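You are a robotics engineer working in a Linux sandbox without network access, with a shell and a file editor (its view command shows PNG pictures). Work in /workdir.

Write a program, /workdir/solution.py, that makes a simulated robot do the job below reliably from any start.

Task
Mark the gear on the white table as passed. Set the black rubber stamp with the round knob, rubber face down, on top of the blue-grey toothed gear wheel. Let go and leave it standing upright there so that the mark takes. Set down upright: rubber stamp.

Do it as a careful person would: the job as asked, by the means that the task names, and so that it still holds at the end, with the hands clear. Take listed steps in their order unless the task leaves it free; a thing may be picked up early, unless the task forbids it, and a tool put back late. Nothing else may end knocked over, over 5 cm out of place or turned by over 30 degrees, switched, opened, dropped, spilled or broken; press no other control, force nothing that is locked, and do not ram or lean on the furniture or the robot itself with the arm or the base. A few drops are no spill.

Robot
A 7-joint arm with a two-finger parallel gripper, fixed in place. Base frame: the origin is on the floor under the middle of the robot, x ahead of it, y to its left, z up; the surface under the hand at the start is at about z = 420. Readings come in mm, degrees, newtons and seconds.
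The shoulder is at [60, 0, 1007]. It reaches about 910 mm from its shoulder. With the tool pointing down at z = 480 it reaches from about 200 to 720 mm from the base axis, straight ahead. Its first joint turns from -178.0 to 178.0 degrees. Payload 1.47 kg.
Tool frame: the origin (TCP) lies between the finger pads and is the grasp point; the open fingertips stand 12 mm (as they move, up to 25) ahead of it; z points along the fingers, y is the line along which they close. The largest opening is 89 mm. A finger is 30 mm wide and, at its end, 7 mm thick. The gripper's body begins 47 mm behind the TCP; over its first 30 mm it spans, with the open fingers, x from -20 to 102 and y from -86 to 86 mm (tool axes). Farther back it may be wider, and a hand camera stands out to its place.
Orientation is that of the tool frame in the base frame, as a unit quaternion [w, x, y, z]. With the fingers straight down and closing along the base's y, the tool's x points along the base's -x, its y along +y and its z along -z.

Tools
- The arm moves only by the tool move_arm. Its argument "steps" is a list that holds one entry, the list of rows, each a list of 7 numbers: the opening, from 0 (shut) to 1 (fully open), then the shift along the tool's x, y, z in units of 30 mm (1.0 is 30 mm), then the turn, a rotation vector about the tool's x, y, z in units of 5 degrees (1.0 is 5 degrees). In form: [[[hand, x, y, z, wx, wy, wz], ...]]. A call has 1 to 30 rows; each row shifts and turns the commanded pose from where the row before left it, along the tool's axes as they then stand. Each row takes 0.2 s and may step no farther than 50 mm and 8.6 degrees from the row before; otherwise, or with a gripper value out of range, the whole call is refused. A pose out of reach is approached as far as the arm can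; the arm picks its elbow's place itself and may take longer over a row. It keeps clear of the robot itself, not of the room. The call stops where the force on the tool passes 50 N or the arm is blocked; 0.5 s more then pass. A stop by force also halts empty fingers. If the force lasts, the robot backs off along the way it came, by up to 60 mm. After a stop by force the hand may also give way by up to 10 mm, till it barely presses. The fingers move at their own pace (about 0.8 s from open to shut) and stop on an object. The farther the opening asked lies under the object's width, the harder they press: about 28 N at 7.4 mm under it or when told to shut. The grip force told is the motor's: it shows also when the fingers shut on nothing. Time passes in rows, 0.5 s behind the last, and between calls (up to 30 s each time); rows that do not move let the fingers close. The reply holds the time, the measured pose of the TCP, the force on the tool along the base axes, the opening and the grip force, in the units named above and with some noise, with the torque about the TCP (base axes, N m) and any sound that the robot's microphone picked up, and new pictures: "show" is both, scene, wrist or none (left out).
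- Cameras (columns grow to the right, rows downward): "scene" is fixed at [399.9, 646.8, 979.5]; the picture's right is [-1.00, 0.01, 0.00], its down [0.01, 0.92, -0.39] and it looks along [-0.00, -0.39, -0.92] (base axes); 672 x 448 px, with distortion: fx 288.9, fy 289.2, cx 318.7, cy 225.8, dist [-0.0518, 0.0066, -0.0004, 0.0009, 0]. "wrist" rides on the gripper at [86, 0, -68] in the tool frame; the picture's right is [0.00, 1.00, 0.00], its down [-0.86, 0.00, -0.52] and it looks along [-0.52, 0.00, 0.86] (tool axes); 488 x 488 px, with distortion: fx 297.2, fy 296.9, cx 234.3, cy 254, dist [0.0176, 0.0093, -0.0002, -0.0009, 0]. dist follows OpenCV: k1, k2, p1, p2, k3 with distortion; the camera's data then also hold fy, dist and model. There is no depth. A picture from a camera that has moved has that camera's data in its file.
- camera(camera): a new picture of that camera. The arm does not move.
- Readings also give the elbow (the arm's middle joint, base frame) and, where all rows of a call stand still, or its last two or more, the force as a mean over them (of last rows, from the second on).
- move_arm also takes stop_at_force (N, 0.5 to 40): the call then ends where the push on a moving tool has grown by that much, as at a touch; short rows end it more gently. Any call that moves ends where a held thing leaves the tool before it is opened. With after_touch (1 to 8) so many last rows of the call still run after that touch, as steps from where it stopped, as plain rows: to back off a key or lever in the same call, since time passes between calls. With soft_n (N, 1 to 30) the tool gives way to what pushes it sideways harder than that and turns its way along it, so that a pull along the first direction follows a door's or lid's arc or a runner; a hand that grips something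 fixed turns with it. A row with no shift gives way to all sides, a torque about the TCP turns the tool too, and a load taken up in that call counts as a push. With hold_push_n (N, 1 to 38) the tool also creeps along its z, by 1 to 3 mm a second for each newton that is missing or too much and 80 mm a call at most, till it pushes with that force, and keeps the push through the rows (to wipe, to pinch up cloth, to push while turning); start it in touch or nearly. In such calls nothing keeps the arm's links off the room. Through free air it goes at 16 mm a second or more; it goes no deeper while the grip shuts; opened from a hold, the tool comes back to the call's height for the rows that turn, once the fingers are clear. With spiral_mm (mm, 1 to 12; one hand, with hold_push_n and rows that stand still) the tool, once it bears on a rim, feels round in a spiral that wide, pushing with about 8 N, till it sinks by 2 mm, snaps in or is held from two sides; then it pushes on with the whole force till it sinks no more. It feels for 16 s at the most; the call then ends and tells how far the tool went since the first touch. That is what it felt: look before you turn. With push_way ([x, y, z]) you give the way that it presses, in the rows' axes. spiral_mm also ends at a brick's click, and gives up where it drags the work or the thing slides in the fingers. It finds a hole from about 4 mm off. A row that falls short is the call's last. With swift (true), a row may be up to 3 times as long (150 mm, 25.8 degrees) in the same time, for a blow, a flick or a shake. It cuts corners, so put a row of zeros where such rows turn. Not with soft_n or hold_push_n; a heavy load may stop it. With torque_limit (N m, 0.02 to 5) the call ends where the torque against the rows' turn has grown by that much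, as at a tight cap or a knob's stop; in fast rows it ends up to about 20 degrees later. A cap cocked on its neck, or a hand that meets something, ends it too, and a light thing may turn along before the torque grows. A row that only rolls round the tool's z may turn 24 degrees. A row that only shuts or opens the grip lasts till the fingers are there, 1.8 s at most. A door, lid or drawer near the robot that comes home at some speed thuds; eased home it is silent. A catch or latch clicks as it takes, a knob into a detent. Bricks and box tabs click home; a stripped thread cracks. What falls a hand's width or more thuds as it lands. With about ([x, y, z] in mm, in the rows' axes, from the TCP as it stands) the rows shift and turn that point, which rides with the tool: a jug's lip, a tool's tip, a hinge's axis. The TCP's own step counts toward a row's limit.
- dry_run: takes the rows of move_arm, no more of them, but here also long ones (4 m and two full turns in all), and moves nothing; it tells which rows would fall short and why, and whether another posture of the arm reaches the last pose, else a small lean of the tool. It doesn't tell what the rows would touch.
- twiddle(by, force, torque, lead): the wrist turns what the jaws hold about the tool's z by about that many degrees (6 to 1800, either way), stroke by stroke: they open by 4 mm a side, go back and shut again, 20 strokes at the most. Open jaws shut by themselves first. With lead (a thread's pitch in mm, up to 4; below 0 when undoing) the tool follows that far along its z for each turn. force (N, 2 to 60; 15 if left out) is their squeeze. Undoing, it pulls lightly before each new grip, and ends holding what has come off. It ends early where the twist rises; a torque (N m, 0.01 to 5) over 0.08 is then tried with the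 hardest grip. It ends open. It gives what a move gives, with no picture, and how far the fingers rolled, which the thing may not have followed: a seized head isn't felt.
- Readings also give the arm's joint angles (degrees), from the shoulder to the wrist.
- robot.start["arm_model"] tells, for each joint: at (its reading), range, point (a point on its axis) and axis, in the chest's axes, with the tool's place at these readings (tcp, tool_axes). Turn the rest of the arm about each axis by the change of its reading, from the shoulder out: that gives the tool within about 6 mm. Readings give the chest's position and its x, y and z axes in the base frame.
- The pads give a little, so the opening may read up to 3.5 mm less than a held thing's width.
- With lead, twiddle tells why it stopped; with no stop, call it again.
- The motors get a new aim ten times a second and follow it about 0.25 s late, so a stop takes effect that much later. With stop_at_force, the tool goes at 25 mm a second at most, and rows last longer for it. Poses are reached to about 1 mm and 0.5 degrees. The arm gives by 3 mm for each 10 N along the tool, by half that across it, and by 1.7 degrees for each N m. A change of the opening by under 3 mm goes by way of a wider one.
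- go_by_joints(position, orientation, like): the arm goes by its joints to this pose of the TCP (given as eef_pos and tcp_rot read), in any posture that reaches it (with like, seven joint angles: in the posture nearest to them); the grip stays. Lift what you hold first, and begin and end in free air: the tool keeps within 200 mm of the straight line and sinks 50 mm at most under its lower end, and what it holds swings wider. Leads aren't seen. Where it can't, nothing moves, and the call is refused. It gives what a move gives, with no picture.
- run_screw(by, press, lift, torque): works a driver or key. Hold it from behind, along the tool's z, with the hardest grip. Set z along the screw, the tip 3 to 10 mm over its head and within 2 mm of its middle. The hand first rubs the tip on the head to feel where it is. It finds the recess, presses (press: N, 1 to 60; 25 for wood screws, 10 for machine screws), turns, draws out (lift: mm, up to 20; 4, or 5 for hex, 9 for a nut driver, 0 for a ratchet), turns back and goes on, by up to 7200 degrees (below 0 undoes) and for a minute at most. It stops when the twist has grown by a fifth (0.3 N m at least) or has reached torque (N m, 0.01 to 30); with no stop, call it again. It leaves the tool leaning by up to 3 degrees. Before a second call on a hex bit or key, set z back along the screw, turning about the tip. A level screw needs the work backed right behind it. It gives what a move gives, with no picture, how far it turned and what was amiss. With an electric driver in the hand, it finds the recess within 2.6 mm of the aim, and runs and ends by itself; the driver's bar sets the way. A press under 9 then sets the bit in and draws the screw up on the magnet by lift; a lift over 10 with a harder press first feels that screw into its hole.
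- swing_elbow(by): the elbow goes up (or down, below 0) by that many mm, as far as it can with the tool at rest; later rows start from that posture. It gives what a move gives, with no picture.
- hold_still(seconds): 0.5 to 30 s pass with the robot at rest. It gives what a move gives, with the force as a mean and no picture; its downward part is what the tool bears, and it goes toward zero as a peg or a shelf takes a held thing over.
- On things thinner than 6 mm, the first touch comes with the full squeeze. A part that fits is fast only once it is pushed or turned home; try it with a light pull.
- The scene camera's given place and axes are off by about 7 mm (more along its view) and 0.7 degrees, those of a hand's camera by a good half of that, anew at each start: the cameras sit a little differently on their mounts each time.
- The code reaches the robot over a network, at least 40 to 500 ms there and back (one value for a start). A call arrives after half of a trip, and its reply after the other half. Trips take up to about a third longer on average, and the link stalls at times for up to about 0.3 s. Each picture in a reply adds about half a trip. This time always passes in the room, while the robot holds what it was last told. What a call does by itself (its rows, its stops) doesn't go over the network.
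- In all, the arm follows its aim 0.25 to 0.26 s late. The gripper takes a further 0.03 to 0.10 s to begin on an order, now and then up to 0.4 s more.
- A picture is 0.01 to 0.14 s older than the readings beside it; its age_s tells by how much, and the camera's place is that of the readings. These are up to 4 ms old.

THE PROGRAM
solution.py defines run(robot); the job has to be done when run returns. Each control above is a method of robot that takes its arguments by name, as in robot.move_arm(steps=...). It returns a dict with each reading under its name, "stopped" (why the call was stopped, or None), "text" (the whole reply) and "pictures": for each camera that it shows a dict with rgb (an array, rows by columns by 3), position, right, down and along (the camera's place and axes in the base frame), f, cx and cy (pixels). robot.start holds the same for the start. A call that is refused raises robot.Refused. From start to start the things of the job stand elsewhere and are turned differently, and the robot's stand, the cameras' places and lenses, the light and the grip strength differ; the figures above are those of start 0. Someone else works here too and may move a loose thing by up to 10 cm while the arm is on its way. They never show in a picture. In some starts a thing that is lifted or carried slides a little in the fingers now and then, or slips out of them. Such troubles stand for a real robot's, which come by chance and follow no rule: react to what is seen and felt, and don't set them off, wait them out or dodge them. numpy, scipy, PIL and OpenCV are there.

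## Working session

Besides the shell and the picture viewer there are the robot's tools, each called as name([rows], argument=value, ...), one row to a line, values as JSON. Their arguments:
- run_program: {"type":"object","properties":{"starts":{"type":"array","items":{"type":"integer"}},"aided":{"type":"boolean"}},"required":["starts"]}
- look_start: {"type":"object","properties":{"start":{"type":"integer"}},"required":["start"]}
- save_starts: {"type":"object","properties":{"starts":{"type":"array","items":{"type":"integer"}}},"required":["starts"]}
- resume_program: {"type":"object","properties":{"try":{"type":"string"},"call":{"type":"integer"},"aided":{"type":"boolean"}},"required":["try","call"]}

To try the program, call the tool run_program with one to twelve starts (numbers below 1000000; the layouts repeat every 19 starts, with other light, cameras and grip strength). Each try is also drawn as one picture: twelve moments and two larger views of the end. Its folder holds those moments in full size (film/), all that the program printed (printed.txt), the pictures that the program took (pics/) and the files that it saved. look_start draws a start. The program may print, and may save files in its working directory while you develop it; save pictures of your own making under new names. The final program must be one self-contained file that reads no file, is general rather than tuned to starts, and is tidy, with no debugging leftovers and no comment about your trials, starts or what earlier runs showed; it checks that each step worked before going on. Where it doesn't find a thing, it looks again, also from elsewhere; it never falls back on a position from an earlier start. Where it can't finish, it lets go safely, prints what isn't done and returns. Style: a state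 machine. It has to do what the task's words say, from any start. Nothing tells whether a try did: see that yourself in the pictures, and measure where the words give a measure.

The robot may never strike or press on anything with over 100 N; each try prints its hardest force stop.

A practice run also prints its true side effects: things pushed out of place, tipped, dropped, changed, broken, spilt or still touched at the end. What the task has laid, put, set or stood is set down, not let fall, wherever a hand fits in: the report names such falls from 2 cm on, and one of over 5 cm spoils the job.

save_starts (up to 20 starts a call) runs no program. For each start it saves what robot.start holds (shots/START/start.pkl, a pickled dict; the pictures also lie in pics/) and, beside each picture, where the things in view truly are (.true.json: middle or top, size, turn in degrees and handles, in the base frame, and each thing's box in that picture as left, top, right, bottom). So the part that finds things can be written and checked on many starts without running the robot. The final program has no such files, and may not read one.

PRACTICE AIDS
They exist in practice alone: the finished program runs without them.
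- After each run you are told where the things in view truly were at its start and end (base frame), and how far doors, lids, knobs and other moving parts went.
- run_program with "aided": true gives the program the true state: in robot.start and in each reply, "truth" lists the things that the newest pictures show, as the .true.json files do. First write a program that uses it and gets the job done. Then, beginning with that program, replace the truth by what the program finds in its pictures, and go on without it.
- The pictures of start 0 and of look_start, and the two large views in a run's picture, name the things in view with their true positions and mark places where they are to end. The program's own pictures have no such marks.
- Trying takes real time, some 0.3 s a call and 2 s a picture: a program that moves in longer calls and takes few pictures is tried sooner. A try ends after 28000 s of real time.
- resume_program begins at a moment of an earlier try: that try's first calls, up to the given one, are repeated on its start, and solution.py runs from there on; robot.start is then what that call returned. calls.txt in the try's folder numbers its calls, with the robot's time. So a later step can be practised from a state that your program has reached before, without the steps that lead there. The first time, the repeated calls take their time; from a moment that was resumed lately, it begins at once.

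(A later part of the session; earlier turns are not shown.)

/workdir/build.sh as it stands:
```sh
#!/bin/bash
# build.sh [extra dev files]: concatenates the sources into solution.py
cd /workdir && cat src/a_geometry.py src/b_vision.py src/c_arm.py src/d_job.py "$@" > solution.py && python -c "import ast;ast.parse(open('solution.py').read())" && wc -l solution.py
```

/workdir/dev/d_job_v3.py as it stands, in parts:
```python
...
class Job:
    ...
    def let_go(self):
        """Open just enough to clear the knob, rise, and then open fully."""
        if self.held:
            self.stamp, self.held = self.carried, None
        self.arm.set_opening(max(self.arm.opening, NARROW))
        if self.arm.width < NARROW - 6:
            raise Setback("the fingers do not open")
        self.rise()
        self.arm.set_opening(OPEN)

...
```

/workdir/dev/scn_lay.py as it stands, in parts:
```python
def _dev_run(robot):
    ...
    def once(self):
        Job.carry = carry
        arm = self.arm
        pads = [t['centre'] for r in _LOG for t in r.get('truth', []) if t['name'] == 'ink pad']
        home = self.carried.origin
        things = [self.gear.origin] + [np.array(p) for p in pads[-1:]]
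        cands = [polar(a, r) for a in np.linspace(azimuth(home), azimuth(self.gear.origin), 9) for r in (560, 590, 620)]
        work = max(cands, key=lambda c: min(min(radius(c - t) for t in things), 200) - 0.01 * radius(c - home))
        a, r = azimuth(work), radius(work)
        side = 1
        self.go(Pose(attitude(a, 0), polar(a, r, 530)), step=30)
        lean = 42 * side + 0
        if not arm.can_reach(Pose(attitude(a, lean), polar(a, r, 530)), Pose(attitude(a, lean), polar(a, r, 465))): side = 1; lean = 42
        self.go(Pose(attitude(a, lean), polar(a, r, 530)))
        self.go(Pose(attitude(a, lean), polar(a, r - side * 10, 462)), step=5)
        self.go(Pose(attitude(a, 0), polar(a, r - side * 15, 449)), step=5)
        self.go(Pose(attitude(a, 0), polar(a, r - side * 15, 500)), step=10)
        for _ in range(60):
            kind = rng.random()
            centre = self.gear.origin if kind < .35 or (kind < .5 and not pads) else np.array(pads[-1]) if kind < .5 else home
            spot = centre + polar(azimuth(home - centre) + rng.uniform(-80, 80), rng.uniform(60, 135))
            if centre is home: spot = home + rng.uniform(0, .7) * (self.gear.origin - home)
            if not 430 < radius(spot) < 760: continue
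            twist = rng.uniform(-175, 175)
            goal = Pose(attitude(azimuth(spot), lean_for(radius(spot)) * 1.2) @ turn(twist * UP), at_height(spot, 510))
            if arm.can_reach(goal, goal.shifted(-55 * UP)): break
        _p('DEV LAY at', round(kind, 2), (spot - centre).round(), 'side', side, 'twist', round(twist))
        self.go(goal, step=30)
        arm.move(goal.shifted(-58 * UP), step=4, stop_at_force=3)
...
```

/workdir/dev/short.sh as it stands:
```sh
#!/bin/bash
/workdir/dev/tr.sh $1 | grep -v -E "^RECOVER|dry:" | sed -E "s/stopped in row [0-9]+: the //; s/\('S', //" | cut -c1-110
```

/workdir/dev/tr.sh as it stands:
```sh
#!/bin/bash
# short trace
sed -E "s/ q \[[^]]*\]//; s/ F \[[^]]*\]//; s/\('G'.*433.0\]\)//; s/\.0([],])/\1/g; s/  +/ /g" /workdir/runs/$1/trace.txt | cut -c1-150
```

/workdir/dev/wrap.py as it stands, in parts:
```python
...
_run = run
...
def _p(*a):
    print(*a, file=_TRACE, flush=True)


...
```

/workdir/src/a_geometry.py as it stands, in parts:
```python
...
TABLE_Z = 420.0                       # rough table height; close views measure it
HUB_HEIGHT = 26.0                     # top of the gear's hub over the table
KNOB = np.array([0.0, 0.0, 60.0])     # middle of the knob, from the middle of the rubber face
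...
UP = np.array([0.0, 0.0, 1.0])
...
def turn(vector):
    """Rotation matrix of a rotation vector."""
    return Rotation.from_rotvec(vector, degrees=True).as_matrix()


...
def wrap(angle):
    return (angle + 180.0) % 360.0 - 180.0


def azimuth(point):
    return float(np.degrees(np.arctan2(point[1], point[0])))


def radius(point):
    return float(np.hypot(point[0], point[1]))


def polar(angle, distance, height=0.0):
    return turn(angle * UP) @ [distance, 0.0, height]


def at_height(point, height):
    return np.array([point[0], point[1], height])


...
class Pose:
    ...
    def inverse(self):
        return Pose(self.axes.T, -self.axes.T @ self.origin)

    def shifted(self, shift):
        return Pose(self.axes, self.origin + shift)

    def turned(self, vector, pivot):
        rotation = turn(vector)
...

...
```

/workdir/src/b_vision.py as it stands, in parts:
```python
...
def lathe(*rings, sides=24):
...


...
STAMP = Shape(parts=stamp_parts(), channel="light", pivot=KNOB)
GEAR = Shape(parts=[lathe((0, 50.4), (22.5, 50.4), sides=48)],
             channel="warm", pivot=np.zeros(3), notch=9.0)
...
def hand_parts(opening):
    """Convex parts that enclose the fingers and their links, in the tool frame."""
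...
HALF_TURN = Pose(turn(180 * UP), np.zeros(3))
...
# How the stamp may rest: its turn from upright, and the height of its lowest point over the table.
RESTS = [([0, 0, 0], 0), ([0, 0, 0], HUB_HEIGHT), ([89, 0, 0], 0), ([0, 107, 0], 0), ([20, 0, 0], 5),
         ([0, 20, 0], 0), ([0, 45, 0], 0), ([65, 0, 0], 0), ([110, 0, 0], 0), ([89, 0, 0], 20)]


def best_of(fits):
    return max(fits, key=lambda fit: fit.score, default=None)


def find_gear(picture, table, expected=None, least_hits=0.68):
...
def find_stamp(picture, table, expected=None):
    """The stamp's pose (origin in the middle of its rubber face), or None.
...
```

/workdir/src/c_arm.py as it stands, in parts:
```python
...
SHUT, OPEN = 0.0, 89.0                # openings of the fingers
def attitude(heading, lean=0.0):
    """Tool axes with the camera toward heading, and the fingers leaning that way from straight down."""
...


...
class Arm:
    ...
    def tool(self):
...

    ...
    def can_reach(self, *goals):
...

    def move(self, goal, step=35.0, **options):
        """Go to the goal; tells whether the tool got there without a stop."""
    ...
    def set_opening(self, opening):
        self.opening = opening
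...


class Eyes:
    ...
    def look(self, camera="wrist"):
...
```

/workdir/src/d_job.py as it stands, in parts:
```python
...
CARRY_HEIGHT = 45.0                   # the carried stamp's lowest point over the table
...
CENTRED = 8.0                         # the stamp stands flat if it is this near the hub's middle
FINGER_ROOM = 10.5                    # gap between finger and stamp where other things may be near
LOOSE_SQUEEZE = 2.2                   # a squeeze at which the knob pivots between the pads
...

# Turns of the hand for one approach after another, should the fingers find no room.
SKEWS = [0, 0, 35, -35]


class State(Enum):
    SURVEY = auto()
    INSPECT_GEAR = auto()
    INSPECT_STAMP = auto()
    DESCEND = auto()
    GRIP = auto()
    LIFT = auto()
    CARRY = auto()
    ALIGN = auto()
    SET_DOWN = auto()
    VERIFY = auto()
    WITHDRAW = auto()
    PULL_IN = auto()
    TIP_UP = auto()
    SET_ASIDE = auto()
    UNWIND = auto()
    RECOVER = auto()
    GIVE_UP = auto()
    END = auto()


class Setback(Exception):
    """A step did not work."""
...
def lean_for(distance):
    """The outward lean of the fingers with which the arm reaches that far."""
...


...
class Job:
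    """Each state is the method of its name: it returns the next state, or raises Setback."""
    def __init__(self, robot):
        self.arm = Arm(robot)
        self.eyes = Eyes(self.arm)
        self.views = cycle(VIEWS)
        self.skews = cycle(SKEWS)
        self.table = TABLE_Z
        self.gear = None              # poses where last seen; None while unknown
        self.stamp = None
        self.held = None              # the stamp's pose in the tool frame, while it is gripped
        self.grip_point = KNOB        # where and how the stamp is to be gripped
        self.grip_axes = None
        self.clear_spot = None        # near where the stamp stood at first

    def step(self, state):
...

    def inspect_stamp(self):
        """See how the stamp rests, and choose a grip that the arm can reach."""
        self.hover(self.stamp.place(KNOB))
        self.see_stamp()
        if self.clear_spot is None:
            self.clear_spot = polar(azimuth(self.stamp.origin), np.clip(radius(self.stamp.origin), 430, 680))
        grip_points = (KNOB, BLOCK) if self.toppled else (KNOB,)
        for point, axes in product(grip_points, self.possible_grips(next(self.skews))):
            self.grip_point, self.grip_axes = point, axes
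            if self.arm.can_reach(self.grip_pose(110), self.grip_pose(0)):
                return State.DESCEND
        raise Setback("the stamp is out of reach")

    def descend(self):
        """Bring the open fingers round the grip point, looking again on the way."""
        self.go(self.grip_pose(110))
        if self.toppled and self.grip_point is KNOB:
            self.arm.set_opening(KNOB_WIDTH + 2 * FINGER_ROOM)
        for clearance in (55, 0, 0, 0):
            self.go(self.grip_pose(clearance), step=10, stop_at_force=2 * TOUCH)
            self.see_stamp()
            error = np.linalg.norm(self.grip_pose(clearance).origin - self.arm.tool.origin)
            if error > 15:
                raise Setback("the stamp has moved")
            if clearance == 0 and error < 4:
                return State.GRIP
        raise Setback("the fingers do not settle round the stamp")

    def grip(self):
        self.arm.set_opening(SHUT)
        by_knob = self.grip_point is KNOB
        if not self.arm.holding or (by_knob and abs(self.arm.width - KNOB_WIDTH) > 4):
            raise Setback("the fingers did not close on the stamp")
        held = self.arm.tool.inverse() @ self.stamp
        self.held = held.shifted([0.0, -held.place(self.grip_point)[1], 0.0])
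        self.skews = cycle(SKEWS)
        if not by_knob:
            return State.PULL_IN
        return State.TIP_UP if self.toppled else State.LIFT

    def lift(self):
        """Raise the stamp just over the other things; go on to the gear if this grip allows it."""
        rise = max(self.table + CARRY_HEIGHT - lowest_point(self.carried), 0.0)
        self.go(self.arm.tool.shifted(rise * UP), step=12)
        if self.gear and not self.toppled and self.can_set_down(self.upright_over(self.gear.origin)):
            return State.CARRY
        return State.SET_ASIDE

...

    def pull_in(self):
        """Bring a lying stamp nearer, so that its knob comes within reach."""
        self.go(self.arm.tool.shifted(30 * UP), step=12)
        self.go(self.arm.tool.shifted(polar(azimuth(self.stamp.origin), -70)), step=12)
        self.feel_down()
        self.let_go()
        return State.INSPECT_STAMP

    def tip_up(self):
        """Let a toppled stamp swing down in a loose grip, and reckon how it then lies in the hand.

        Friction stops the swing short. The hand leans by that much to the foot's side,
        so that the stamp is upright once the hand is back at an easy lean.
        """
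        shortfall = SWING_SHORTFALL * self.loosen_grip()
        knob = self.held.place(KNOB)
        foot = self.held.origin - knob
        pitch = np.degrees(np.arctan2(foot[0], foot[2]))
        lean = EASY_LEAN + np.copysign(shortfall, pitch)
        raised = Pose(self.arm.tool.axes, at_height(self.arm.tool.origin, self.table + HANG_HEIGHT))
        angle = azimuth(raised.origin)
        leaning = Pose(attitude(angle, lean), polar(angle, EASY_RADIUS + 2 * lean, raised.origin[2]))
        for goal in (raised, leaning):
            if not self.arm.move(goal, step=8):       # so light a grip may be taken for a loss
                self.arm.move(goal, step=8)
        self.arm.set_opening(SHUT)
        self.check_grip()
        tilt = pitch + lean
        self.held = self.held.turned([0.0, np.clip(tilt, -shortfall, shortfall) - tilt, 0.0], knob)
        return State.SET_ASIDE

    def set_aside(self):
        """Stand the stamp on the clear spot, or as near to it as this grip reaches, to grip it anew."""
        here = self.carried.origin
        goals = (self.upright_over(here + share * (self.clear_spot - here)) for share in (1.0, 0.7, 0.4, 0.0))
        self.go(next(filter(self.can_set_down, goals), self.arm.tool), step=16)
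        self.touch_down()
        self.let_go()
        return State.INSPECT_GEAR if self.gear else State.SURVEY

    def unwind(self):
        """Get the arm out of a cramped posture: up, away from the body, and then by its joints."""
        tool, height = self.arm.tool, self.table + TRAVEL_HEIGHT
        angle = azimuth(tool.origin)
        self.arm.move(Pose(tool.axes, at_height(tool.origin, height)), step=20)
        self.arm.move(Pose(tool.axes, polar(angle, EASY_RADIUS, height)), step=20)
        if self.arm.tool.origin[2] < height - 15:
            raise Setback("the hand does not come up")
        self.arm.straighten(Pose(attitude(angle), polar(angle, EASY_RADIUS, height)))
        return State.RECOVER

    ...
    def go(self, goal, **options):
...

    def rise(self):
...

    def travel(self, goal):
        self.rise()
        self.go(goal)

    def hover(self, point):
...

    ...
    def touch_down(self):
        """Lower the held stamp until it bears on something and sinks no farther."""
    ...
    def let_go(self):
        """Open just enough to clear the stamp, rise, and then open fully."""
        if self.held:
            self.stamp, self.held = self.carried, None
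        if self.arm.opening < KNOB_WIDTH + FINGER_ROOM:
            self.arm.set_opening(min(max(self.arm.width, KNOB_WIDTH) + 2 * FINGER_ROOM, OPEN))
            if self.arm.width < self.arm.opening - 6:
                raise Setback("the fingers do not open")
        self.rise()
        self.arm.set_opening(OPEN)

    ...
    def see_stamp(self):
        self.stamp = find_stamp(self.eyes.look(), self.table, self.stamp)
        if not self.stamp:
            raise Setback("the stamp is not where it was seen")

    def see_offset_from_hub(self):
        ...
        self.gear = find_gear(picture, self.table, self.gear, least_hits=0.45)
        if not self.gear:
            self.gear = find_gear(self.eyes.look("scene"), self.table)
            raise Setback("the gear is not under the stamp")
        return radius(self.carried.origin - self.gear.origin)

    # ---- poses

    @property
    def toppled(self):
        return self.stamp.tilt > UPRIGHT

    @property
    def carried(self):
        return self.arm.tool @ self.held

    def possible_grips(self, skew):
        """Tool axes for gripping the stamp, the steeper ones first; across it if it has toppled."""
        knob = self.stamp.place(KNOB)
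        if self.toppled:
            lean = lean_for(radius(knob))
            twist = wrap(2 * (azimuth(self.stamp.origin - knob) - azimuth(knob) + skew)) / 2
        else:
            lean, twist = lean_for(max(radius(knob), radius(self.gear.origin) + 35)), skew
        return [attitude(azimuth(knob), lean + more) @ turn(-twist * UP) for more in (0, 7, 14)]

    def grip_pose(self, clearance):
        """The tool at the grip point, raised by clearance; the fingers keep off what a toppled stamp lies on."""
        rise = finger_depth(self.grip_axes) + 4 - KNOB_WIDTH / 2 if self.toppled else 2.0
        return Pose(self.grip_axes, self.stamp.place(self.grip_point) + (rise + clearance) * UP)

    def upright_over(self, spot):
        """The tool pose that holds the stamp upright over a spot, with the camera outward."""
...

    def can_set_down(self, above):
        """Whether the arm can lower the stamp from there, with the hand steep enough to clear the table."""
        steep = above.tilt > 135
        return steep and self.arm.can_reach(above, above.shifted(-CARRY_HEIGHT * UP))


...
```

View /workdir/dev/near.png

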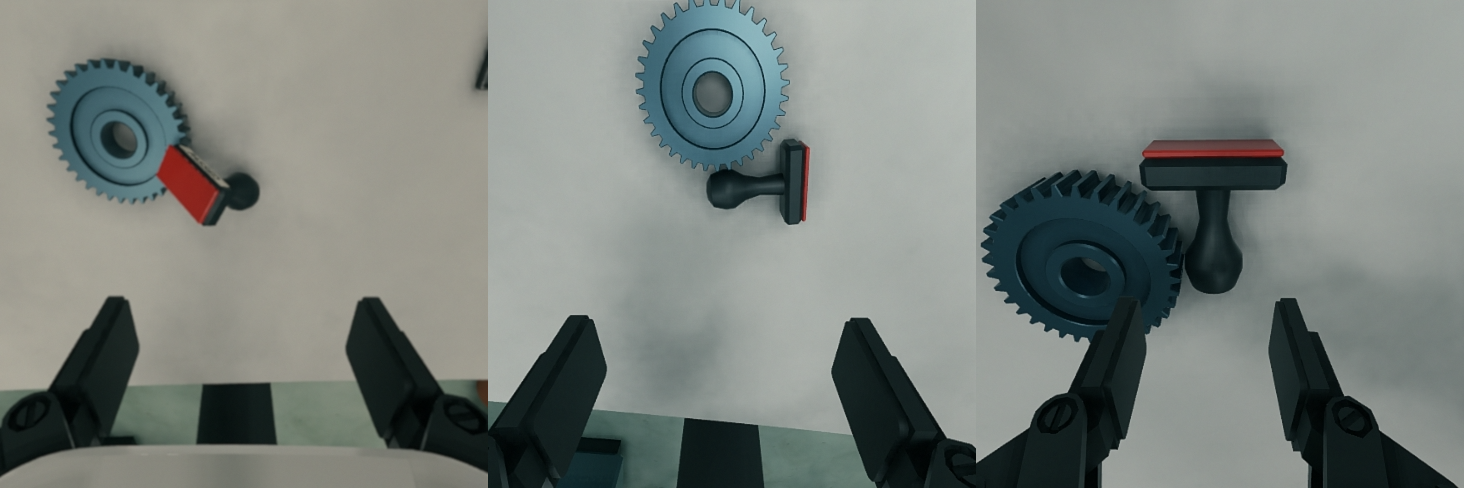

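```bash
cd /workdir && cp src/d_job.py dev/d_job_v4.py && python - <<'EOF'
p='src/d_job.py'; s=open(p).read()
def rep(a,b):
    global s
    assert s.count(a)==1,(s.count(a),a)
    s=s.replace(a,b)
def block(start,end,new):
    global s
    i=s.index(start); j=s.index(end,i)
    s=s[:i]+new+s[j:]
rep("FINGER_ROOM = 10.5                    # gap between finger and stamp where other things may be near","NARROW = 52.0                         # an opening that clears the stamp, and things beside it too")
block("\n# Turns of the hand for one approach","\n\nclass State","")
rep("    PULL_IN = auto()\n","")
rep("        self.skews = cycle(SKEWS)\n        self.table","        self.table")
rep("""        self.grip_axes = None
""","""        self.grip_axes = None
        self.approaches = 0           # since the last grip that took
""")
block("    def inspect_stamp(self):","    def descend",'''    def inspect_stamp(self):
        """See how the stamp rests, and choose a grip: another one after every two that failed."""
        self.hover(self.stamp.place(KNOB))
        self.see_stamp()
        if self.clear_spot is None:
            self.clear_spot = polar(azimuth(self.stamp.origin), np.clip(radius(self.stamp.origin), 430, 680))
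        ways = self.ways_to_grip()
        first = self.approaches // 2 % len(ways)
        self.approaches += 1
        for (point, lean, twist), more in product(ways[first:] + ways[:first], (0, 7, 14)):
            self.grip_point = point
            self.grip_axes = attitude(azimuth(self.stamp.place(point)), lean + more) @ turn(-twist * UP)
            if self.has_room(self.grip_pose(0)) and self.arm.can_reach(self.grip_pose(110), self.grip_pose(0)):
                return State.DESCEND
        raise Setback("the stamp is out of reach")

''')
rep('''        if self.toppled and self.grip_point is KNOB:
            self.arm.set_opening(KNOB_WIDTH + 2 * FINGER_ROOM)''','''        if self.toppled:
            self.arm.set_opening(NARROW)''')
block("    def grip(self):","    def lift(self):",'''    def grip(self):
        self.arm.set_opening(SHUT)
        if not self.arm.holding or (self.by_knob and abs(self.arm.width - KNOB_WIDTH) > 4):
            raise Setback("the fingers did not close on the stamp")
        held = self.arm.tool.inverse() @ self.stamp
        self.held = held.shifted([0.0, -held.place(self.grip_point)[1], 0.0])
        self.approaches = 0
        return State.TIP_UP if self.toppled and self.by_knob else State.LIFT

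''')
block("    def pull_in(self):","    def tip_up(self):","")
block("    def set_aside(self):","    def unwind(self):",'''    def set_aside(self):
        """Put the stamp on the clear spot, or as near to it as this grip reaches, to grip it anew."""
        here, over = self.carried.place(MIDDLE), self.upright_over if self.by_knob else self.lying_over
        goals = (over(here + share * (self.clear_spot - here)) for share in (1.0, 0.7, 0.4, 0.0))
        self.go(next(filter(self.can_set_down, goals), self.arm.tool), step=16)
        self.touch_down()
        self.let_go()
        return State.INSPECT_GEAR if self.gear else State.SURVEY

''')
block("        if self.arm.opening < KNOB_WIDTH + FINGER_ROOM:","        self.rise()\n        self.arm.set_opening(OPEN)",'''        self.arm.set_opening(max(self.arm.opening, NARROW))
        if self.arm.width < NARROW - 6:
            raise Setback("the fingers do not open")
''')
block("    def possible_grips(self, skew):","    def grip_pose",'''    def ways_to_grip(self):
        """Grip point, lean and twist of the hand, the best way first.

        A toppled stamp is gripped across its knob, or else by an end of its block.
        """
        knob = self.stamp.place(KNOB)
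        if not self.toppled:
            lean = lean_for(max(radius(knob), radius(self.gear.origin) + 35))
            return [(KNOB, lean, twist) for twist in (0, 35, -35)]
        heading = azimuth(self.stamp.origin - knob)
        ways = []
        for point, offset in [(KNOB, 0), (BLOCK_END, 90), (BLOCK_END * [-1, 1, 1], 90)]:
            place = self.stamp.place(point)
            ways.append((point, lean_for(radius(place)), wrap(2 * (heading + offset - azimuth(place))) / 2))
        return ways

    def has_room(self, tool):
        """Whether the narrowly open fingers keep off the table and the gear."""
        x, y, z = (tool.place(np.vstack(hand_parts(NARROW))) - self.gear.origin).T
        return z.min() > -2 and not np.any((np.hypot(x, y) < GEAR_RADIUS) & (z < HUB_HEIGHT - 4))

''')
rep('''    @property
    def carried(self):''','''    @property
    def by_knob(self):
        return self.grip_point is KNOB

    @property
    def carried(self):''')
block("    def can_set_down(self, above):","\n\ndef run",'''    def lying_over(self, spot):
        """The tool pose that holds the stamp over a spot, as it lies in the hand and at the same height."""
        here = self.carried.place(MIDDLE)
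        return self.arm.tool.turned((azimuth(spot) - azimuth(here)) * UP, here).shifted(at_height(spot - here, 0.0))

    def can_set_down(self, above):
        return self.arm.can_reach(above, above.shifted(-CARRY_HEIGHT * UP))
''')
open(p,'w').write(s)
p='src/a_geometry.py'; s=open(p).read()
block("HUB_HEIGHT =","UP = ",'''GEAR_RADIUS = 50.4
HUB_HEIGHT = 26.0                     # top of the gear's hub over the table
KNOB_WIDTH = 31.0
# Points of the stamp, from the middle of its rubber face.
KNOB = np.array([0.0, 0.0, 60.0])
MIDDLE = np.array([0.0, 0.0, 39.0])
BLOCK_END = np.array([28.0, 0.0, 7.0])
''')
open(p,'w').write(s)
p='src/b_vision.py'; s=open(p).read()
rep("lathe((0, 50.4), (22.5, 50.4), sides=48)","lathe((0, GEAR_RADIUS), (22.5, GEAR_RADIUS), sides=48)")
block("RESTS = ","\n\n\ndef best_of",'''RESTS = [([0, 0, 0], 0), ([0, 0, 0], HUB_HEIGHT), ([89, 0, 0], 0), ([0, 107, 0], 0),
         ([20, 0, 0], 5), ([0, 20, 0], 0), ([0, 45, 0], 0), ([65, 0, 0], 0), ([110, 0, 0], 0),
         ([89, 0, 0], 20), ([0, 130, 0], 0), ([130, 0, 0], 0)]''')
open(p,'w').write(s)
EOF
./build.sh dev/wrap.py; grep -n -E " 48\.5 s" runs/028_start1011/calls.txt; grep -n -E " 5[3-6]\.[0-9] s" runs/028_start1024/calls.txt
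```

```text
1017 solution.py
28:28 48.5 s move_arm
27:27 53.7 s move_arm
28:28 55.3 s move_arm
```

```bash
cd /workdir && cat > dev/scn_resume.py <<'EOF'


def _dev_run(robot):
    inspect = Job.inspect_stamp
    def first(self):
        if self.clear_spot is None: self.clear_spot = polar(azimuth(self.gear.origin) - 22, 540)
        return inspect(self)
    Job.inspect_stamp = first
    _run(robot)
EOF
./build.sh dev/wrap.py dev/scn_resume.py
```

```text
1026 solution.py
```

resume_program(try="028_start1011", call=28, aided=true)

```text
start 1011: the program ran to its end; ended at 221 s after 92 calls; force stops 0; side effects: none; picture: runs/029_start1011/film.png
truly, at the start (base frame, mm): rubber stamp middle [455.0, 292.0, 459.0], turned 28.0 degrees; drive gear middle [400.0, 486.0, 433.0], turned 18.0 degrees
truly, at the end (base frame, mm): rubber stamp middle [401.0, 484.0, 485.0], turned -40.0 degrees; drive gear middle [400.0, 486.0, 433.0], turned 18.0 degrees
DESCEND: stopped in row 6: the force on the tool changed by as much as was asked; the commanded pose now lies on the row's line, as far along as the tool got
Done: the stamp stands upright on the gear.
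```

resume_program(try="028_start1024", call=28, aided=true)

```text
start 1024: the program ran to its end; ended at 1753 s after 931 calls; force stops 0; side effects: stamp tipped; rubber stamp was let fall 3 cm into its place; picture: runs/030_start1024/film.png
truly, at the start (base frame, mm): rubber stamp middle [634.0, -24.0, 459.0], turned -112.0 degrees; drive gear middle [392.0, 554.0, 433.0], turned 118.0 degrees; ink pad middle [609.0, 227.0, 428.0], turned 45.0 degrees
truly, at the end (base frame, mm): rubber stamp middle [380.0, 483.0, 436.0], turned -120.0 degrees; drive gear middle [392.0, 554.0, 433.0], turned 118.0 degrees; ink pad middle [609.0, 227.0, 428.0], turned 45.0 degrees; empty crate middle [431.0, 318.0, 200.0], turned 45.0 degrees
DESCEND: the stamp has moved
DESCEND: the stamp has moved
DESCEND: the stamp has moved
DESCEND: the stamp has moved
DESCEND: the stamp has moved
DESCEND: the stamp has moved
DESCEND: the stamp has moved
DESCEND: the stamp has moved
DESCEND: the stamp has moved
DESCEND: the stamp has moved
DESCEND: the stamp has moved
DESCEND: the stamp has moved
DESCEND: the stamp has moved
DESCEND: the stamp has moved
DESCEND: the stamp has moved
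DESCEND: the stamp has moved
DESCEND: the stamp has moved
DESCEND: the stamp has moved
DESCEND: the stamp has moved
DESCEND: the stamp has moved
DESCEND: the stamp has moved
DESCEND: the stamp has moved
DESCEND: the stamp has moved
DESCEND: the stamp has moved
DESCEND: the stamp has moved
DESCEND: the stamp has moved
DESCEND: the stamp has moved
DESCEND: the stamp has moved
DESCEND: the stamp has moved
DESCEND: the stamp has moved
DESCEND: the stamp has moved
DESCEND: the stamp has moved
DESCEND: the stamp has moved
DESCEND: the stamp has moved
DESCEND: the stamp has moved
DESCEND: the stamp has moved
DESCEND: the stamp has moved
DESCEND: the stamp has moved
DESCEND: the stamp has moved
DESCEND: the stamp has moved
DESCEND: the stamp has moved
DESCEND: the stamp has moved
DESCEND: the stamp has moved
DESCEND: the stamp has moved
DESCEND: the stamp has moved
DESCEND: the stamp has moved
DESCEND: the stamp has moved
DESCEND: the stamp has moved
DESCEND: the stamp has moved
DESCEND: the stamp has moved
DESCEND: the stamp has moved
DESCEND: the stamp has moved
DESCEND: the stamp has moved
DESCEND: the stamp has moved
DESCEND: the stamp has moved
DESCEND: the stamp has moved
DESCEND: the stamp has moved
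DESCEND: the stamp has moved
DESCEND: the stamp has moved
DESCEND: the stamp has moved
DESCEND: the stamp has moved
DESCEND: the stamp has moved
DESCEND: the stamp has moved
DESCEND: the stamp has moved
DESCEND: the stamp has moved
DESCEND: the stamp has moved
DESCEND: the stamp has moved
DESCEND: the stamp has moved
DESCEND: the stamp has moved
DESCEND: the stamp has moved
DESCEND: the stamp has moved
DESCEND: the stamp has moved
DESCEND: the stamp has moved
DESCEND: the stamp has moved
DESCEND: the stamp has moved
DESCEND: the stamp has moved
DESCEND: the stamp has moved
DESCEND: the stamp has moved
DESCEND: the stamp has moved
DESCEND: the stamp has moved
DESCEND: the stamp has moved
DESCEND: the stamp has moved
DESCEND: the stamp has moved
Not done: the stamp could not be seen to stand upright on the gear.
```

resume_program(try="021_start71", call=25, aided=true)

```text
start 71: the program ran to its end; ended at 227 s after 90 calls; force stops 0; side effects: none; picture: runs/031_start71/film.png
truly, at the start (base frame, mm): rubber stamp middle [689.0, 225.0, 459.0], turned -112.0 degrees; drive gear middle [342.0, 445.0, 433.0], turned -10.0 degrees
truly, at the end (base frame, mm): rubber stamp middle [341.0, 443.0, 485.0], turned 142.0 degrees; drive gear middle [342.0, 445.0, 433.0], turned -10.0 degrees; ink pad middle [639.0, 422.0, 428.0], turned 45.0 degrees
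Done: the stamp stands upright on the gear.
```

```bash
cd /workdir && dev/short.sh 030_start1024 | grep -E "^[A-Z!]|find_stamp|w 5[12]" | sed -n 4,30p | cut -c1-100; echo; dev/short.sh 029_start1011 | grep -v -E "w 8[89]|find_gear" | head -48 | cut -c1-100
```

```text
INSPECT_STAMP
 find_stamp [381.8 484.1 438.9] yaw 60 tilt 93.4 h0.86 m0.05 b1.44 0.1s 
DESCEND
 65.3 3 n [398 444 560] w 51.9 0.0 [380, 483, 436], -120, 89) 
 68.0 6 n [393 442 508] w 51.9 0.1 [380, 483, 436], -120, 89) 
 68.8 1 w [393 442 508] w 51.9 0.0 [380, 483, 436], -120, 89) 
 find_stamp [381.6 484.1 438.3] yaw -119 tilt 95.8 h0.90 m0.08 b1.49 0.1s 
!! Setback('the stamp has moved')
 69.9 2 n [393 442 508] w 51.9 0.0 [380, 483, 436], -120, 89) 
 71.1 3 n [393 442 508] w 51.9 0.0 [380, 483, 436], -120, 89) 
 72.8 5 n [393 442 601] w 51.9 0.0 [380, 483, 436], -120, 89) 
INSPECT_STAMP
 find_stamp [381.4 483.9 437.2] yaw 60 tilt 89.3 h0.82 m0.01 b1.46 1.1s 
DESCEND
 80.6 3 n [397 444 558] w 51.9 0.0 [380, 483, 436], -120, 89) 
 83.5 6 n [393 444 506] w 51.9 0.0 [380, 483, 436], -120, 89) 
 84.3 1 w [393 444 506] w 51.9 0.1 [380, 483, 436], -120, 89) 
 find_stamp [381.6 483.9 437.7] yaw -119 tilt 95.2 h0.87 m0.06 b1.51 1.2s 
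!! Setback('the stamp has moved')
 86.5 2 n [393 444 506] w 51.9 0.1 [380, 483, 436], -120, 89) 
 87.8 3 n [393 444 506] w 51.9 0.1 [380, 483, 436], -120, 89) 
 89.4 5 n [392 444 599] w 51.9 0.0 [380, 483, 436], -120, 89) 
INSPECT_STAMP
 find_stamp [381.7 484.1 437.6] yaw 60 tilt 89.2 h0.82 m0.02 b1.42 4.9s 
DESCEND
 100.6 3 n [396 445 560] w 52.1 0.1 [380, 483, 436], -120, 89) 
 103.5 6 n [393 444 505] w 52.1 0.0 [380, 483, 436], -120, 89) 

SURVEY
 find_stamp [426.2 411.6 455.8] yaw 103 tilt 133.1 h0.80 m0.13 b0.23 5.1s 
INSPECT_GEAR
INSPECT_STAMP
 find_stamp [426.9 407.4 450.4] yaw 103 tilt 133.7 h0.81 m0.12 b0.86 5.2s 
DESCEND
 69.9 3 n [432 393 557] w 51.7 0.1 [426, 408, 453], -77, 134) 
 72.7 6 n [430 392 503] w 51.7 0.1 [426, 408, 453], -77, 134) 
 73.5 1 w [430 391 503] w 51.7 0.1 [426, 408, 453], -77, 134) 
 find_stamp [428.6 410.5 453.9] yaw 103 tilt 133.8 h0.92 m0.07 b0.23 0.1s 
 76.5 6 n [433 398 455] w 51.7 0.1 [426, 408, 453], -78, 135) force on the tool changed by as much a
!! Setback("force on the tool changed by as much as was asked; the commanded pose now lies on the ro
 77.4 2 n [434 398 454] w 51.7 0.1 [426, 408, 453], -77, 135) 
 78.6 3 n [434 398 454] w 51.7 0.1 [426, 408, 453], -77, 135) 
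 81.0 8 n [434 397 597] w 51.7 0.1 [426, 408, 453], -77, 134) 
INSPECT_STAMP
 find_stamp [426.9 407.4 450.1] yaw 103 tilt 133.8 h0.79 m0.13 b0.74 5.4s 
DESCEND
 95.2 3 n [431 392 558] w 51.7 0.0 [426, 408, 453], -77, 134) 
 98.0 6 n [431 393 503] w 51.7 0.0 [426, 408, 453], -77, 134) 
 98.8 1 w [431 392 503] w 51.7 0.0 [426, 408, 453], -77, 134) 
 find_stamp [425.5 408.8 453.5] yaw -77 tilt 132.7 h0.93 m0.01 b0.22 0.1s 
 101.5 6 n [430 395 454] w 51.7 0.0 [427, 409, 453], -76, 134) 
 102.3 1 w [430 395 454] w 51.7 0.1 [427, 409, 453], -76, 134) 
 find_stamp [426.2 412. 453.5] yaw -76 tilt 132.8 h0.57 m0.06 b0.23 5.3s 
GRIP
 109.2 3 n [430 396 454] w 31.6 19.8 [427, 409, 453], -76, 134) 
TIP_UP
 110.4 3 n [430 396 454] w 31.6 19.7 [427, 409, 453], -76, 134) 
 111.6 3 n [430 396 454] w 31.6 5.7 [427, 409, 453], -76, 134) 
 113.3 3 n [430 396 454] w 31.6 2.1 [427, 409, 453], -76, 134) 
 115.9 10 n [429 395 532] w 31.6 2.4 [426, 409, 531], -76, 134) 
 118.8 11 n [479 440 534] w 31.6 2.2 [487, 446, 542], -138, 179) 
 120.2 3 n [478 439 533] w 31.6 18.1 [486, 446, 542], -138, 179) 
SET_ASIDE
 123.6 13 n [470 255 538] w 31.6 17.7 [482, 261, 542], -152, 154) 
 130.2 30 n [470 254 477] w 31.6 17.9 [482, 260, 480], -152, 154) 
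 133.3 17 n [471 253 455] w 31.6 17.9 [483, 259, 458], -152, 154) force on the tool changed by as mu
 134.3 5 n [471 254 455] w 31.6 17.6 [483, 260, 458], -152, 154) force on the tool changed by as muc
 135.7 3 n [471 254 455] w 52.3 0.0 [543, 270, 436], -86, 89) 
 137.9 8 n [470 254 599] w 52.3 0.0 [543, 270, 436], -86, 89) 
INSPECT_GEAR
INSPECT_STAMP
 find_stamp [543.2 268.6 432.8] yaw -86 tilt 89.8 h0.97 m0.01 b1.30 1.2s 
DESCEND
 150.7 3 n [522 266 556] w 51.7 0.0 [543, 270, 436], -86, 89) 
 153.5 6 n [523 267 500] w 51.7 0.1 [543, 270, 436], -86, 89) 
 154.3 1 w [523 267 500] w 51.7 0.2 [543, 270, 436], -86, 89) 
```

```bash
cd /workdir && python - <<'EOF'
p='src/d_job.py'; s=open(p).read()
def rep(a,b):
    global s
    assert s.count(a)==1,(s.count(a),a)
    s=s.replace(a,b)
rep('''        self.stamp = find_stamp(self.eyes.look(), self.table, self.stamp)
        if not self.stamp:
            raise Setback("the stamp is not where it was seen")
''','''        before = self.stamp
        self.stamp = find_stamp(self.eyes.look(), self.table, before)
        if not self.stamp:
            raise Setback("the stamp is not where it was seen")
        if self.stamp.axes[:, 0] @ before.axes[:, 0] < 0:     # the two ends look alike
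            self.grip_point = HALF_TURN.place(self.grip_point)
''')
rep("return self.grip_point is KNOB","return np.allclose(self.grip_point, KNOB)")
rep("(BLOCK_END * [-1, 1, 1], 90)","(HALF_TURN.place(BLOCK_END), 90)")
open(p,'w').write(s)
EOF
./build.sh dev/wrap.py dev/scn_resume.py
```

```text
1029 solution.py
```

resume_program(try="028_start1024", call=28, aided=true)

```text
start 1024: the program ran to its end; ended at 199 s after 73 calls; force stops 0; side effects: none; picture: runs/032_start1024/film.png
truly, at the start (base frame, mm): rubber stamp middle [634.0, -24.0, 459.0], turned -112.0 degrees; drive gear middle [392.0, 554.0, 433.0], turned 118.0 degrees; ink pad middle [609.0, 227.0, 428.0], turned 45.0 degrees
truly, at the end (base frame, mm): rubber stamp middle [393.0, 554.0, 485.0], turned -32.0 degrees; drive gear middle [392.0, 554.0, 433.0], turned 118.0 degrees
Done: the stamp stands upright on the gear.
```

```bash
cd /workdir && python - <<'EOF'
p='dev/scn_lay.py'; s=open(p).read()
s=s.replace("self.go(Pose(attitude(a, lean), polar(a, r - side * 10, 462)), step=5)","arm.move(Pose(attitude(a, lean), polar(a, r - side * 10, 462)), step=5)")
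s=s.replace("self.go(Pose(attitude(a, 0), polar(a, r - side * 15, 449)), step=5)","arm.move(Pose(attitude(a, 0), polar(a, r - side * 15, 449)), step=5)")
s=s.replace("kind = rng.random()","kind = rng.random() * .5").replace("rng.uniform(60, 135)","rng.uniform(45, 100)")
s=s.replace("        work = max(","""        if rng.random() < .35:
            way = azimuth(home - self.gear.origin) + rng.uniform(-40, 40)
            goal = self.upright_over(self.gear.origin + polar(way, rng.uniform(48, 72)))
            _p('DEV LAY drop at the rim')
            self.go(goal, step=30); arm.set_opening(OPEN)
            raise Setback('dev drop')
        work = max(""")
open(p,'w').write(s)
EOF
./build.sh dev/wrap.py dev/scn_lay.py
```

```text
1066 solution.py
```

run_program(starts=[1026,1027,1028,1029,1031,1032,1035,1038,1040,1041,1042,1044], aided=true)

```text
start 1026: the program ran to its end; ended at 97 s after 52 calls; force stops 0; side effects: none; picture: runs/033_start1026/film.png
truly, at the start (base frame, mm): rubber stamp middle [570.0, 151.0, 459.0], turned 155.0 degrees; drive gear middle [204.0, 651.0, 433.0], turned 159.0 degrees
truly, at the end (base frame, mm): rubber stamp middle [204.0, 651.0, 485.0], turned 94.0 degrees; drive gear middle [204.0, 651.0, 433.0], turned 159.0 degrees
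CARRY: dev lay
Done: the stamp stands upright on the gear.

start 1027: the program ran to its end; ended at 318 s after 145 calls; force stops 0; side effects: none; picture: runs/033_start1027/film.png
truly, at the start (base frame, mm): rubber stamp middle [417.0, -141.0, 459.0], turned 66.0 degrees; drive gear middle [674.0, 17.0, 433.0], turned 13.0 degrees; ink pad middle [550.0, -184.0, 428.0], turned 0.0 degrees
truly, at the end (base frame, mm): rubber stamp middle [673.0, 18.0, 485.0], turned 124.0 degrees; drive gear middle [674.0, 17.0, 433.0], turned 13.0 degrees; ink pad middle [550.0, -184.0, 428.0], turned 0.0 degrees
CARRY: dev drop
DESCEND: the stamp is not where it was seen
INSPECT_STAMP: the stamp is not where it was seen
INSPECT_STAMP: the stamp is out of reach
DESCEND: stopped in row 6: the force on the tool changed by as much as was asked; the commanded pose now lies on the row's line, as far along as the tool got
DESCEND: stopped in row 6: the force on the tool changed by as much as was asked; the commanded pose now lies on the row's line, as far along as the tool got
INSPECT_STAMP: the stamp is out of reach
DESCEND: the stamp is not where it was seen
TIP_UP: the stamp has slipped out of the fingers
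Done: the stamp stands upright on the gear.

start 1028: the program ran to its end; ended at 2761 s after 1231 calls; force stops 0; side effects: stamp tipped; picture: runs/033_start1028/film.png
truly, at the start (base frame, mm): rubber stamp middle [506.0, 295.0, 459.0], turned 74.0 degrees; drive gear middle [148.0, 514.0, 433.0], turned -15.0 degrees
truly, at the end (base frame, mm): rubber stamp middle [210.0, 511.0, 448.0], turned -93.0 degrees; drive gear middle [148.0, 514.0, 433.0], turned -15.0 degrees
 was seen
INSPECT_GEAR: the gear is not where it was seen
INSPECT_STAMP: the stamp is not where it was seen
INSPECT_GEAR: the gear is not where it was seen
INSPECT_GEAR: the gear is not where it was seen
INSPECT_GEAR: the gear is not where it was seen
INSPECT_GEAR: the gear is not where it was seen
INSPECT_STAMP: the stamp is not where it was seen
INSPECT_STAMP: the stamp is not where it was seen
INSPECT_GEAR: the gear is not where it was seen
INSPECT_GEAR: the gear is not where it was seen
INSPECT_GEAR: the gear is not where it was seen
INSPECT_GEAR: the gear is not where it was seen
INSPECT_GEAR: the gear is not where it was seen
INSPECT_GEAR: the gear is not where it was seen
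INSPECT_GEAR: the gear is not where it was seen
INSPECT_STAMP: the stamp is not where it was seen
INSPECT_GEAR: the gear is not where it was seen
INSPECT_GEAR: the gear is not where it was seen
INSPECT_GEAR: the gear is not where it was seen
INSPECT_GEAR: the gear is not where it was seen
INSPECT_GEAR: the gear is not where it was seen
INSPECT_GEAR: the gear is not where it was seen
INSPECT_STAMP: the stamp is not where it was seen
INSPECT_GEAR: the gear is not where it was seen
INSPECT_STAMP: the stamp is not where it was seen
INSPECT_GEAR: the gear is not where it was seen
INSPECT_STAMP: the stamp is not where it was seen
INSPECT_STAMP: the stamp is not where it was seen
INSPECT_GEAR: the gear is not where it was seen
INSPECT_GEAR: the gear is not where it was seen
INSPECT_GEAR: the gear is not where it was seen
INSPECT_GEAR: the gear is not where it was seen
INSPECT_GEAR: the gear is not where it was seen
INSPECT_GEAR: the gear is not where it was seen
INSPECT_GEAR: the gear is not where it was seen
INSPECT_GEAR: the gear is not where it was seen
INSPECT_GEAR: the gear is not where it was seen
INSPECT_GEAR: the gear is not where it was seen
INSPECT_GEAR: the gear is not where it was seen
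INSPECT_STAMP: the stamp is not where it was seen
INSPECT_GEAR: the gear is not where it was seen
INSPECT_GEAR: the gear is not where it was seen
INSPECT_GEAR: the gear is not where it was seen
INSPECT_STAMP: the stamp is not where it was seen
INSPECT_GEAR: the gear is not where it was seen
INSPECT_GEAR: the gear is not where it was seen
INSPECT_GEAR: the gear is not where it was seen
INSPECT_GEAR: the gear is not where it was seen
INSPECT_STAMP: the stamp is not where it was seen
INSPECT_GEAR: the gear is not where it was seen
Not done: the stamp could not be seen to stand upright on the gear.

start 1029: the program ran to its end; ended at 94 s after 52 calls; force stops 0; side effects: none; picture: runs/033_start1029/film.png
truly, at the start (base frame, mm): rubber stamp middle [433.0, 594.0, 459.0], turned 33.0 degrees; drive gear middle [266.0, 496.0, 433.0], turned 85.0 degrees
truly, at the end (base frame, mm): rubber stamp middle [266.0, 495.0, 485.0], turned -23.0 degrees; drive gear middle [266.0, 496.0, 433.0], turned 85.0 degrees; ink pad middle [550.0, 510.0, 428.0], turned 45.0 degrees
CARRY: dev lay
Done: the stamp stands upright on the gear.

start 1031: the program ran to its end; ended at 200 s after 54 calls; force stops 0; side effects: stamp tipped; stamp on the floor; picture: runs/033_start1031/film.png
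truly, at the start (base frame, mm): rubber stamp middle [388.0, 189.0, 459.0], turned 68.0 degrees; drive gear middle [115.0, 438.0, 433.0], turned -37.0 degrees
truly, at the end (base frame, mm): rubber stamp middle [-23.0, 164.0, 68.0], turned -179.0 degrees; drive gear middle [115.0, 438.0, 433.0], turned -37.0 degrees
CARRY: dev drop
INSPECT_STAMP: the stamp is not where it was seen
The stamp is nowhere to be seen.
Not done: the stamp could not be seen to stand upright on the gear.

start 1032: the program ran to its end; ended at 496 s after 214 calls; force stops 0; side effects: none; picture: runs/033_start1032/film.png
truly, at the start (base frame, mm): rubber stamp middle [427.0, 71.0, 459.0], turned -129.0 degrees; drive gear middle [481.0, 484.0, 433.0], turned 79.0 degrees
truly, at the end (base frame, mm): rubber stamp middle [480.0, 483.0, 485.0], turned 52.0 degrees; drive gear middle [481.0, 484.0, 433.0], turned 79.0 degrees
CARRY: dev lay
CARRY: the stamp has slipped out of the fingers
CARRY: the stamp has slipped out of the fingers
DESCEND: the stamp has moved
DESCEND: the stamp is not where it was seen
DESCEND: the stamp is not where it was seen
DESCEND: the stamp is not where it was seen
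TIP_UP: the stamp has slipped out of the fingers
Done: the stamp stands upright on the gear.

start 1035: the program ran to its end; ended at 223 s after 137 calls; force stops 0; side effects: none; picture: runs/033_start1035/film.png
truly, at the start (base frame, mm): rubber stamp middle [475.0, 336.0, 459.0], turned 123.0 degrees; drive gear middle [463.0, 519.0, 433.0], turned 1.0 degrees
truly, at the end (base frame, mm): rubber stamp middle [462.0, 517.0, 485.0], turned 140.0 degrees; drive gear middle [463.0, 519.0, 433.0], turned 1.0 degrees; ink pad middle [716.0, 404.0, 428.0], turned 45.0 degrees
CARRY: dev drop
DESCEND: the stamp is not where it was seen
INSPECT_STAMP: the stamp is out of reach
INSPECT_STAMP: the stamp is out of reach
INSPECT_STAMP: the stamp is out of reach
INSPECT_STAMP: the stamp is out of reach
INSPECT_STAMP: the stamp is out of reach
INSPECT_STAMP: the stamp is out of reach
INSPECT_STAMP: the stamp is out of reach
INSPECT_STAMP: the stamp is out of reach
INSPECT_STAMP: the stamp is out of reach
INSPECT_STAMP: the stamp is out of reach
Done: the stamp stands upright on the gear.

start 1038: the program crashed; ended at 448 s after 254 calls; force stops 0; side effects: stamp tipped; stamp is still touched; picture: runs/033_start1038/film.png
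truly, at the start (base frame, mm): rubber stamp middle [549.0, 186.0, 459.0], turned -28.0 degrees; drive gear middle [373.0, 280.0, 433.0], turned -74.0 degrees; ink pad middle [613.0, 377.0, 428.0], turned 45.0 degrees
truly, at the end (base frame, mm): rubber stamp middle [559.0, 185.0, 559.0], turned -165.0 degrees; drive gear middle [373.0, 280.0, 433.0], turned -74.0 degrees; ink pad middle [610.0, 368.0, 428.0], turned 42.0 degrees; empty crate middle [552.0, 269.0, 200.0], turned 45.0 degrees
ESCEND: stopped in row 6: the force on the tool changed by as much as was asked; the commanded pose now lies on the row's line, as far along as the tool got
DESCEND: stopped in row 6: the force on the tool changed by as much as was asked; the commanded pose now lies on the row's line, as far along as the tool got
DESCEND: stopped in row 6: the force on the tool changed by as much as was asked; the commanded pose now lies on the row's line, as far along as the tool got
DESCEND: stopped in row 6: the force on the tool changed by as much as was asked; the commanded pose now lies on the row's line, as far along as the tool got
LIFT: the arm does not reach that far
Traceback (most recent call last):
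  File "solution.py", line 1018, in run
    globals().get('_dev_run', _run)(_Robot(robot))
    ~~~~~~~~~~~~~~~~~~~~~~~~~~~~~~~^^^^^^^^^^^^^^^
  File "solution.py", line 1066, in _dev_run
    _run(robot)
    ~~~~^^^^^^^
  File "solution.py", line 944, in run
    state = job.step(state)
  File "solution.py", line 620, in step
    return getattr(self, state.name.lower())()
           ~~~~~~~~~~~~~~~~~~~~~~~~~~~~~~~~~^^
  File "solution.py", line 1006, in g
    try: return f(self)
                ~^^^^^^
  File "solution.py", line 766, in set_aside
    self.touch_down()
    ~~~~~~~~~~~~~~~^^
  File "solution.py", line 829, in touch_down
    self.feel_down()
    ~~~~~~~~~~~~~~^^
  File "solution.py", line 823, in feel_down
    self.arm.move(Pose(tool.axes, lowest), step=2, stop_at_force=TOUCH)
    ~~~~~~~~~~~~~^^^^^^^^^^^^^^^^^^^^^^^^^^^^^^^^^^^^^^^^^^^^^^^^^^^^^^
  File "solution.py", line 490, in move
    rows = self.rows([goal], step, 7.5)
  File "solution.py", line 481, in rows
    *(turn_vector(change.axes) / ROW_TURN).tolist()])
      ~~~~~~~~~~~^^^^^^^^^^^^^
  File "solution.py", line 35, in turn_vector
    return Rotation.from_matrix(matrix).as_rotvec(degrees=True)
           ~~~~~~~~~~~~~~~~~~~~^^^^^^^^
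  File "scipy/spatial/transform/_rotation.pyx", line 1143, in scipy.spatial.transform._rotation.Rotation.from_matrix
ValueError: Non-positive determinant (left-handed or null coordinate frame) in rotation matrix 0: [[ 209.11533207 -209.10371264   -0.63952518]
 [-209.10371264  209.09687885    0.63949432]
 [  -0.63952518    0.63949432    0.00195583]].

start 1040: the program ran to its end; ended at 109 s after 67 calls; force stops 0; side effects: none; picture: runs/033_start1040/film.png
truly, at the start (base frame, mm): rubber stamp middle [689.0, 225.0, 459.0], turned -112.0 degrees; drive gear middle [342.0, 445.0, 433.0], turned -10.0 degrees
truly, at the end (base frame, mm): rubber stamp middle [341.0, 445.0, 485.0], turned -70.0 degrees; drive gear middle [342.0, 445.0, 433.0], turned -10.0 degrees; ink pad middle [639.0, 422.0, 428.0], turned 45.0 degrees
CARRY: the arm does not reach that far
VERIFY: the stamp is not seen upright on the hub
Done: the stamp stands upright on the gear.

start 1041: the program ran to its end; ended at 150 s after 74 calls; force stops 0; side effects: none; picture: runs/033_start1041/film.png
truly, at the start (base frame, mm): rubber stamp middle [491.0, 278.0, 459.0], turned -155.0 degrees; drive gear middle [219.0, 578.0, 433.0], turned -80.0 degrees; ink pad middle [545.0, 375.0, 428.0], turned 45.0 degrees
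truly, at the end (base frame, mm): rubber stamp middle [220.0, 579.0, 485.0], turned -123.0 degrees; drive gear middle [219.0, 578.0, 433.0], turned -80.0 degrees
CARRY: dev drop
Done: the stamp stands upright on the gear.

start 1042: the program ran to its end; ended at 188 s after 91 calls; force stops 0; side effects: none; picture: runs/033_start1042/film.png
truly, at the start (base frame, mm): rubber stamp middle [713.0, 154.0, 459.0], turned -75.0 degrees; drive gear middle [284.0, 366.0, 433.0], turned -87.0 degrees
truly, at the end (base frame, mm): rubber stamp middle [284.0, 365.0, 485.0], turned -33.0 degrees; drive gear middle [284.0, 366.0, 433.0], turned -86.0 degrees
CARRY: the stamp has slipped out of the fingers
DESCEND: the stamp has moved
Done: the stamp stands upright on the gear.

start 1044: the program ran to its end; ended at 136 s after 79 calls; force stops 0; side effects: none; picture: runs/033_start1044/film.png
truly, at the start (base frame, mm): rubber stamp middle [289.0, 370.0, 459.0], turned -53.0 degrees; drive gear middle [103.0, 522.0, 433.0], turned -25.0 degrees; ink pad middle [492.0, 498.0, 428.0], turned 45.0 degrees
truly, at the end (base frame, mm): rubber stamp middle [103.0, 521.0, 485.0], turned 175.0 degrees; drive gear middle [103.0, 522.0, 433.0], turned -25.0 degrees
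CARRY: dev lay
Done: the stamp stands upright on the gear.
```

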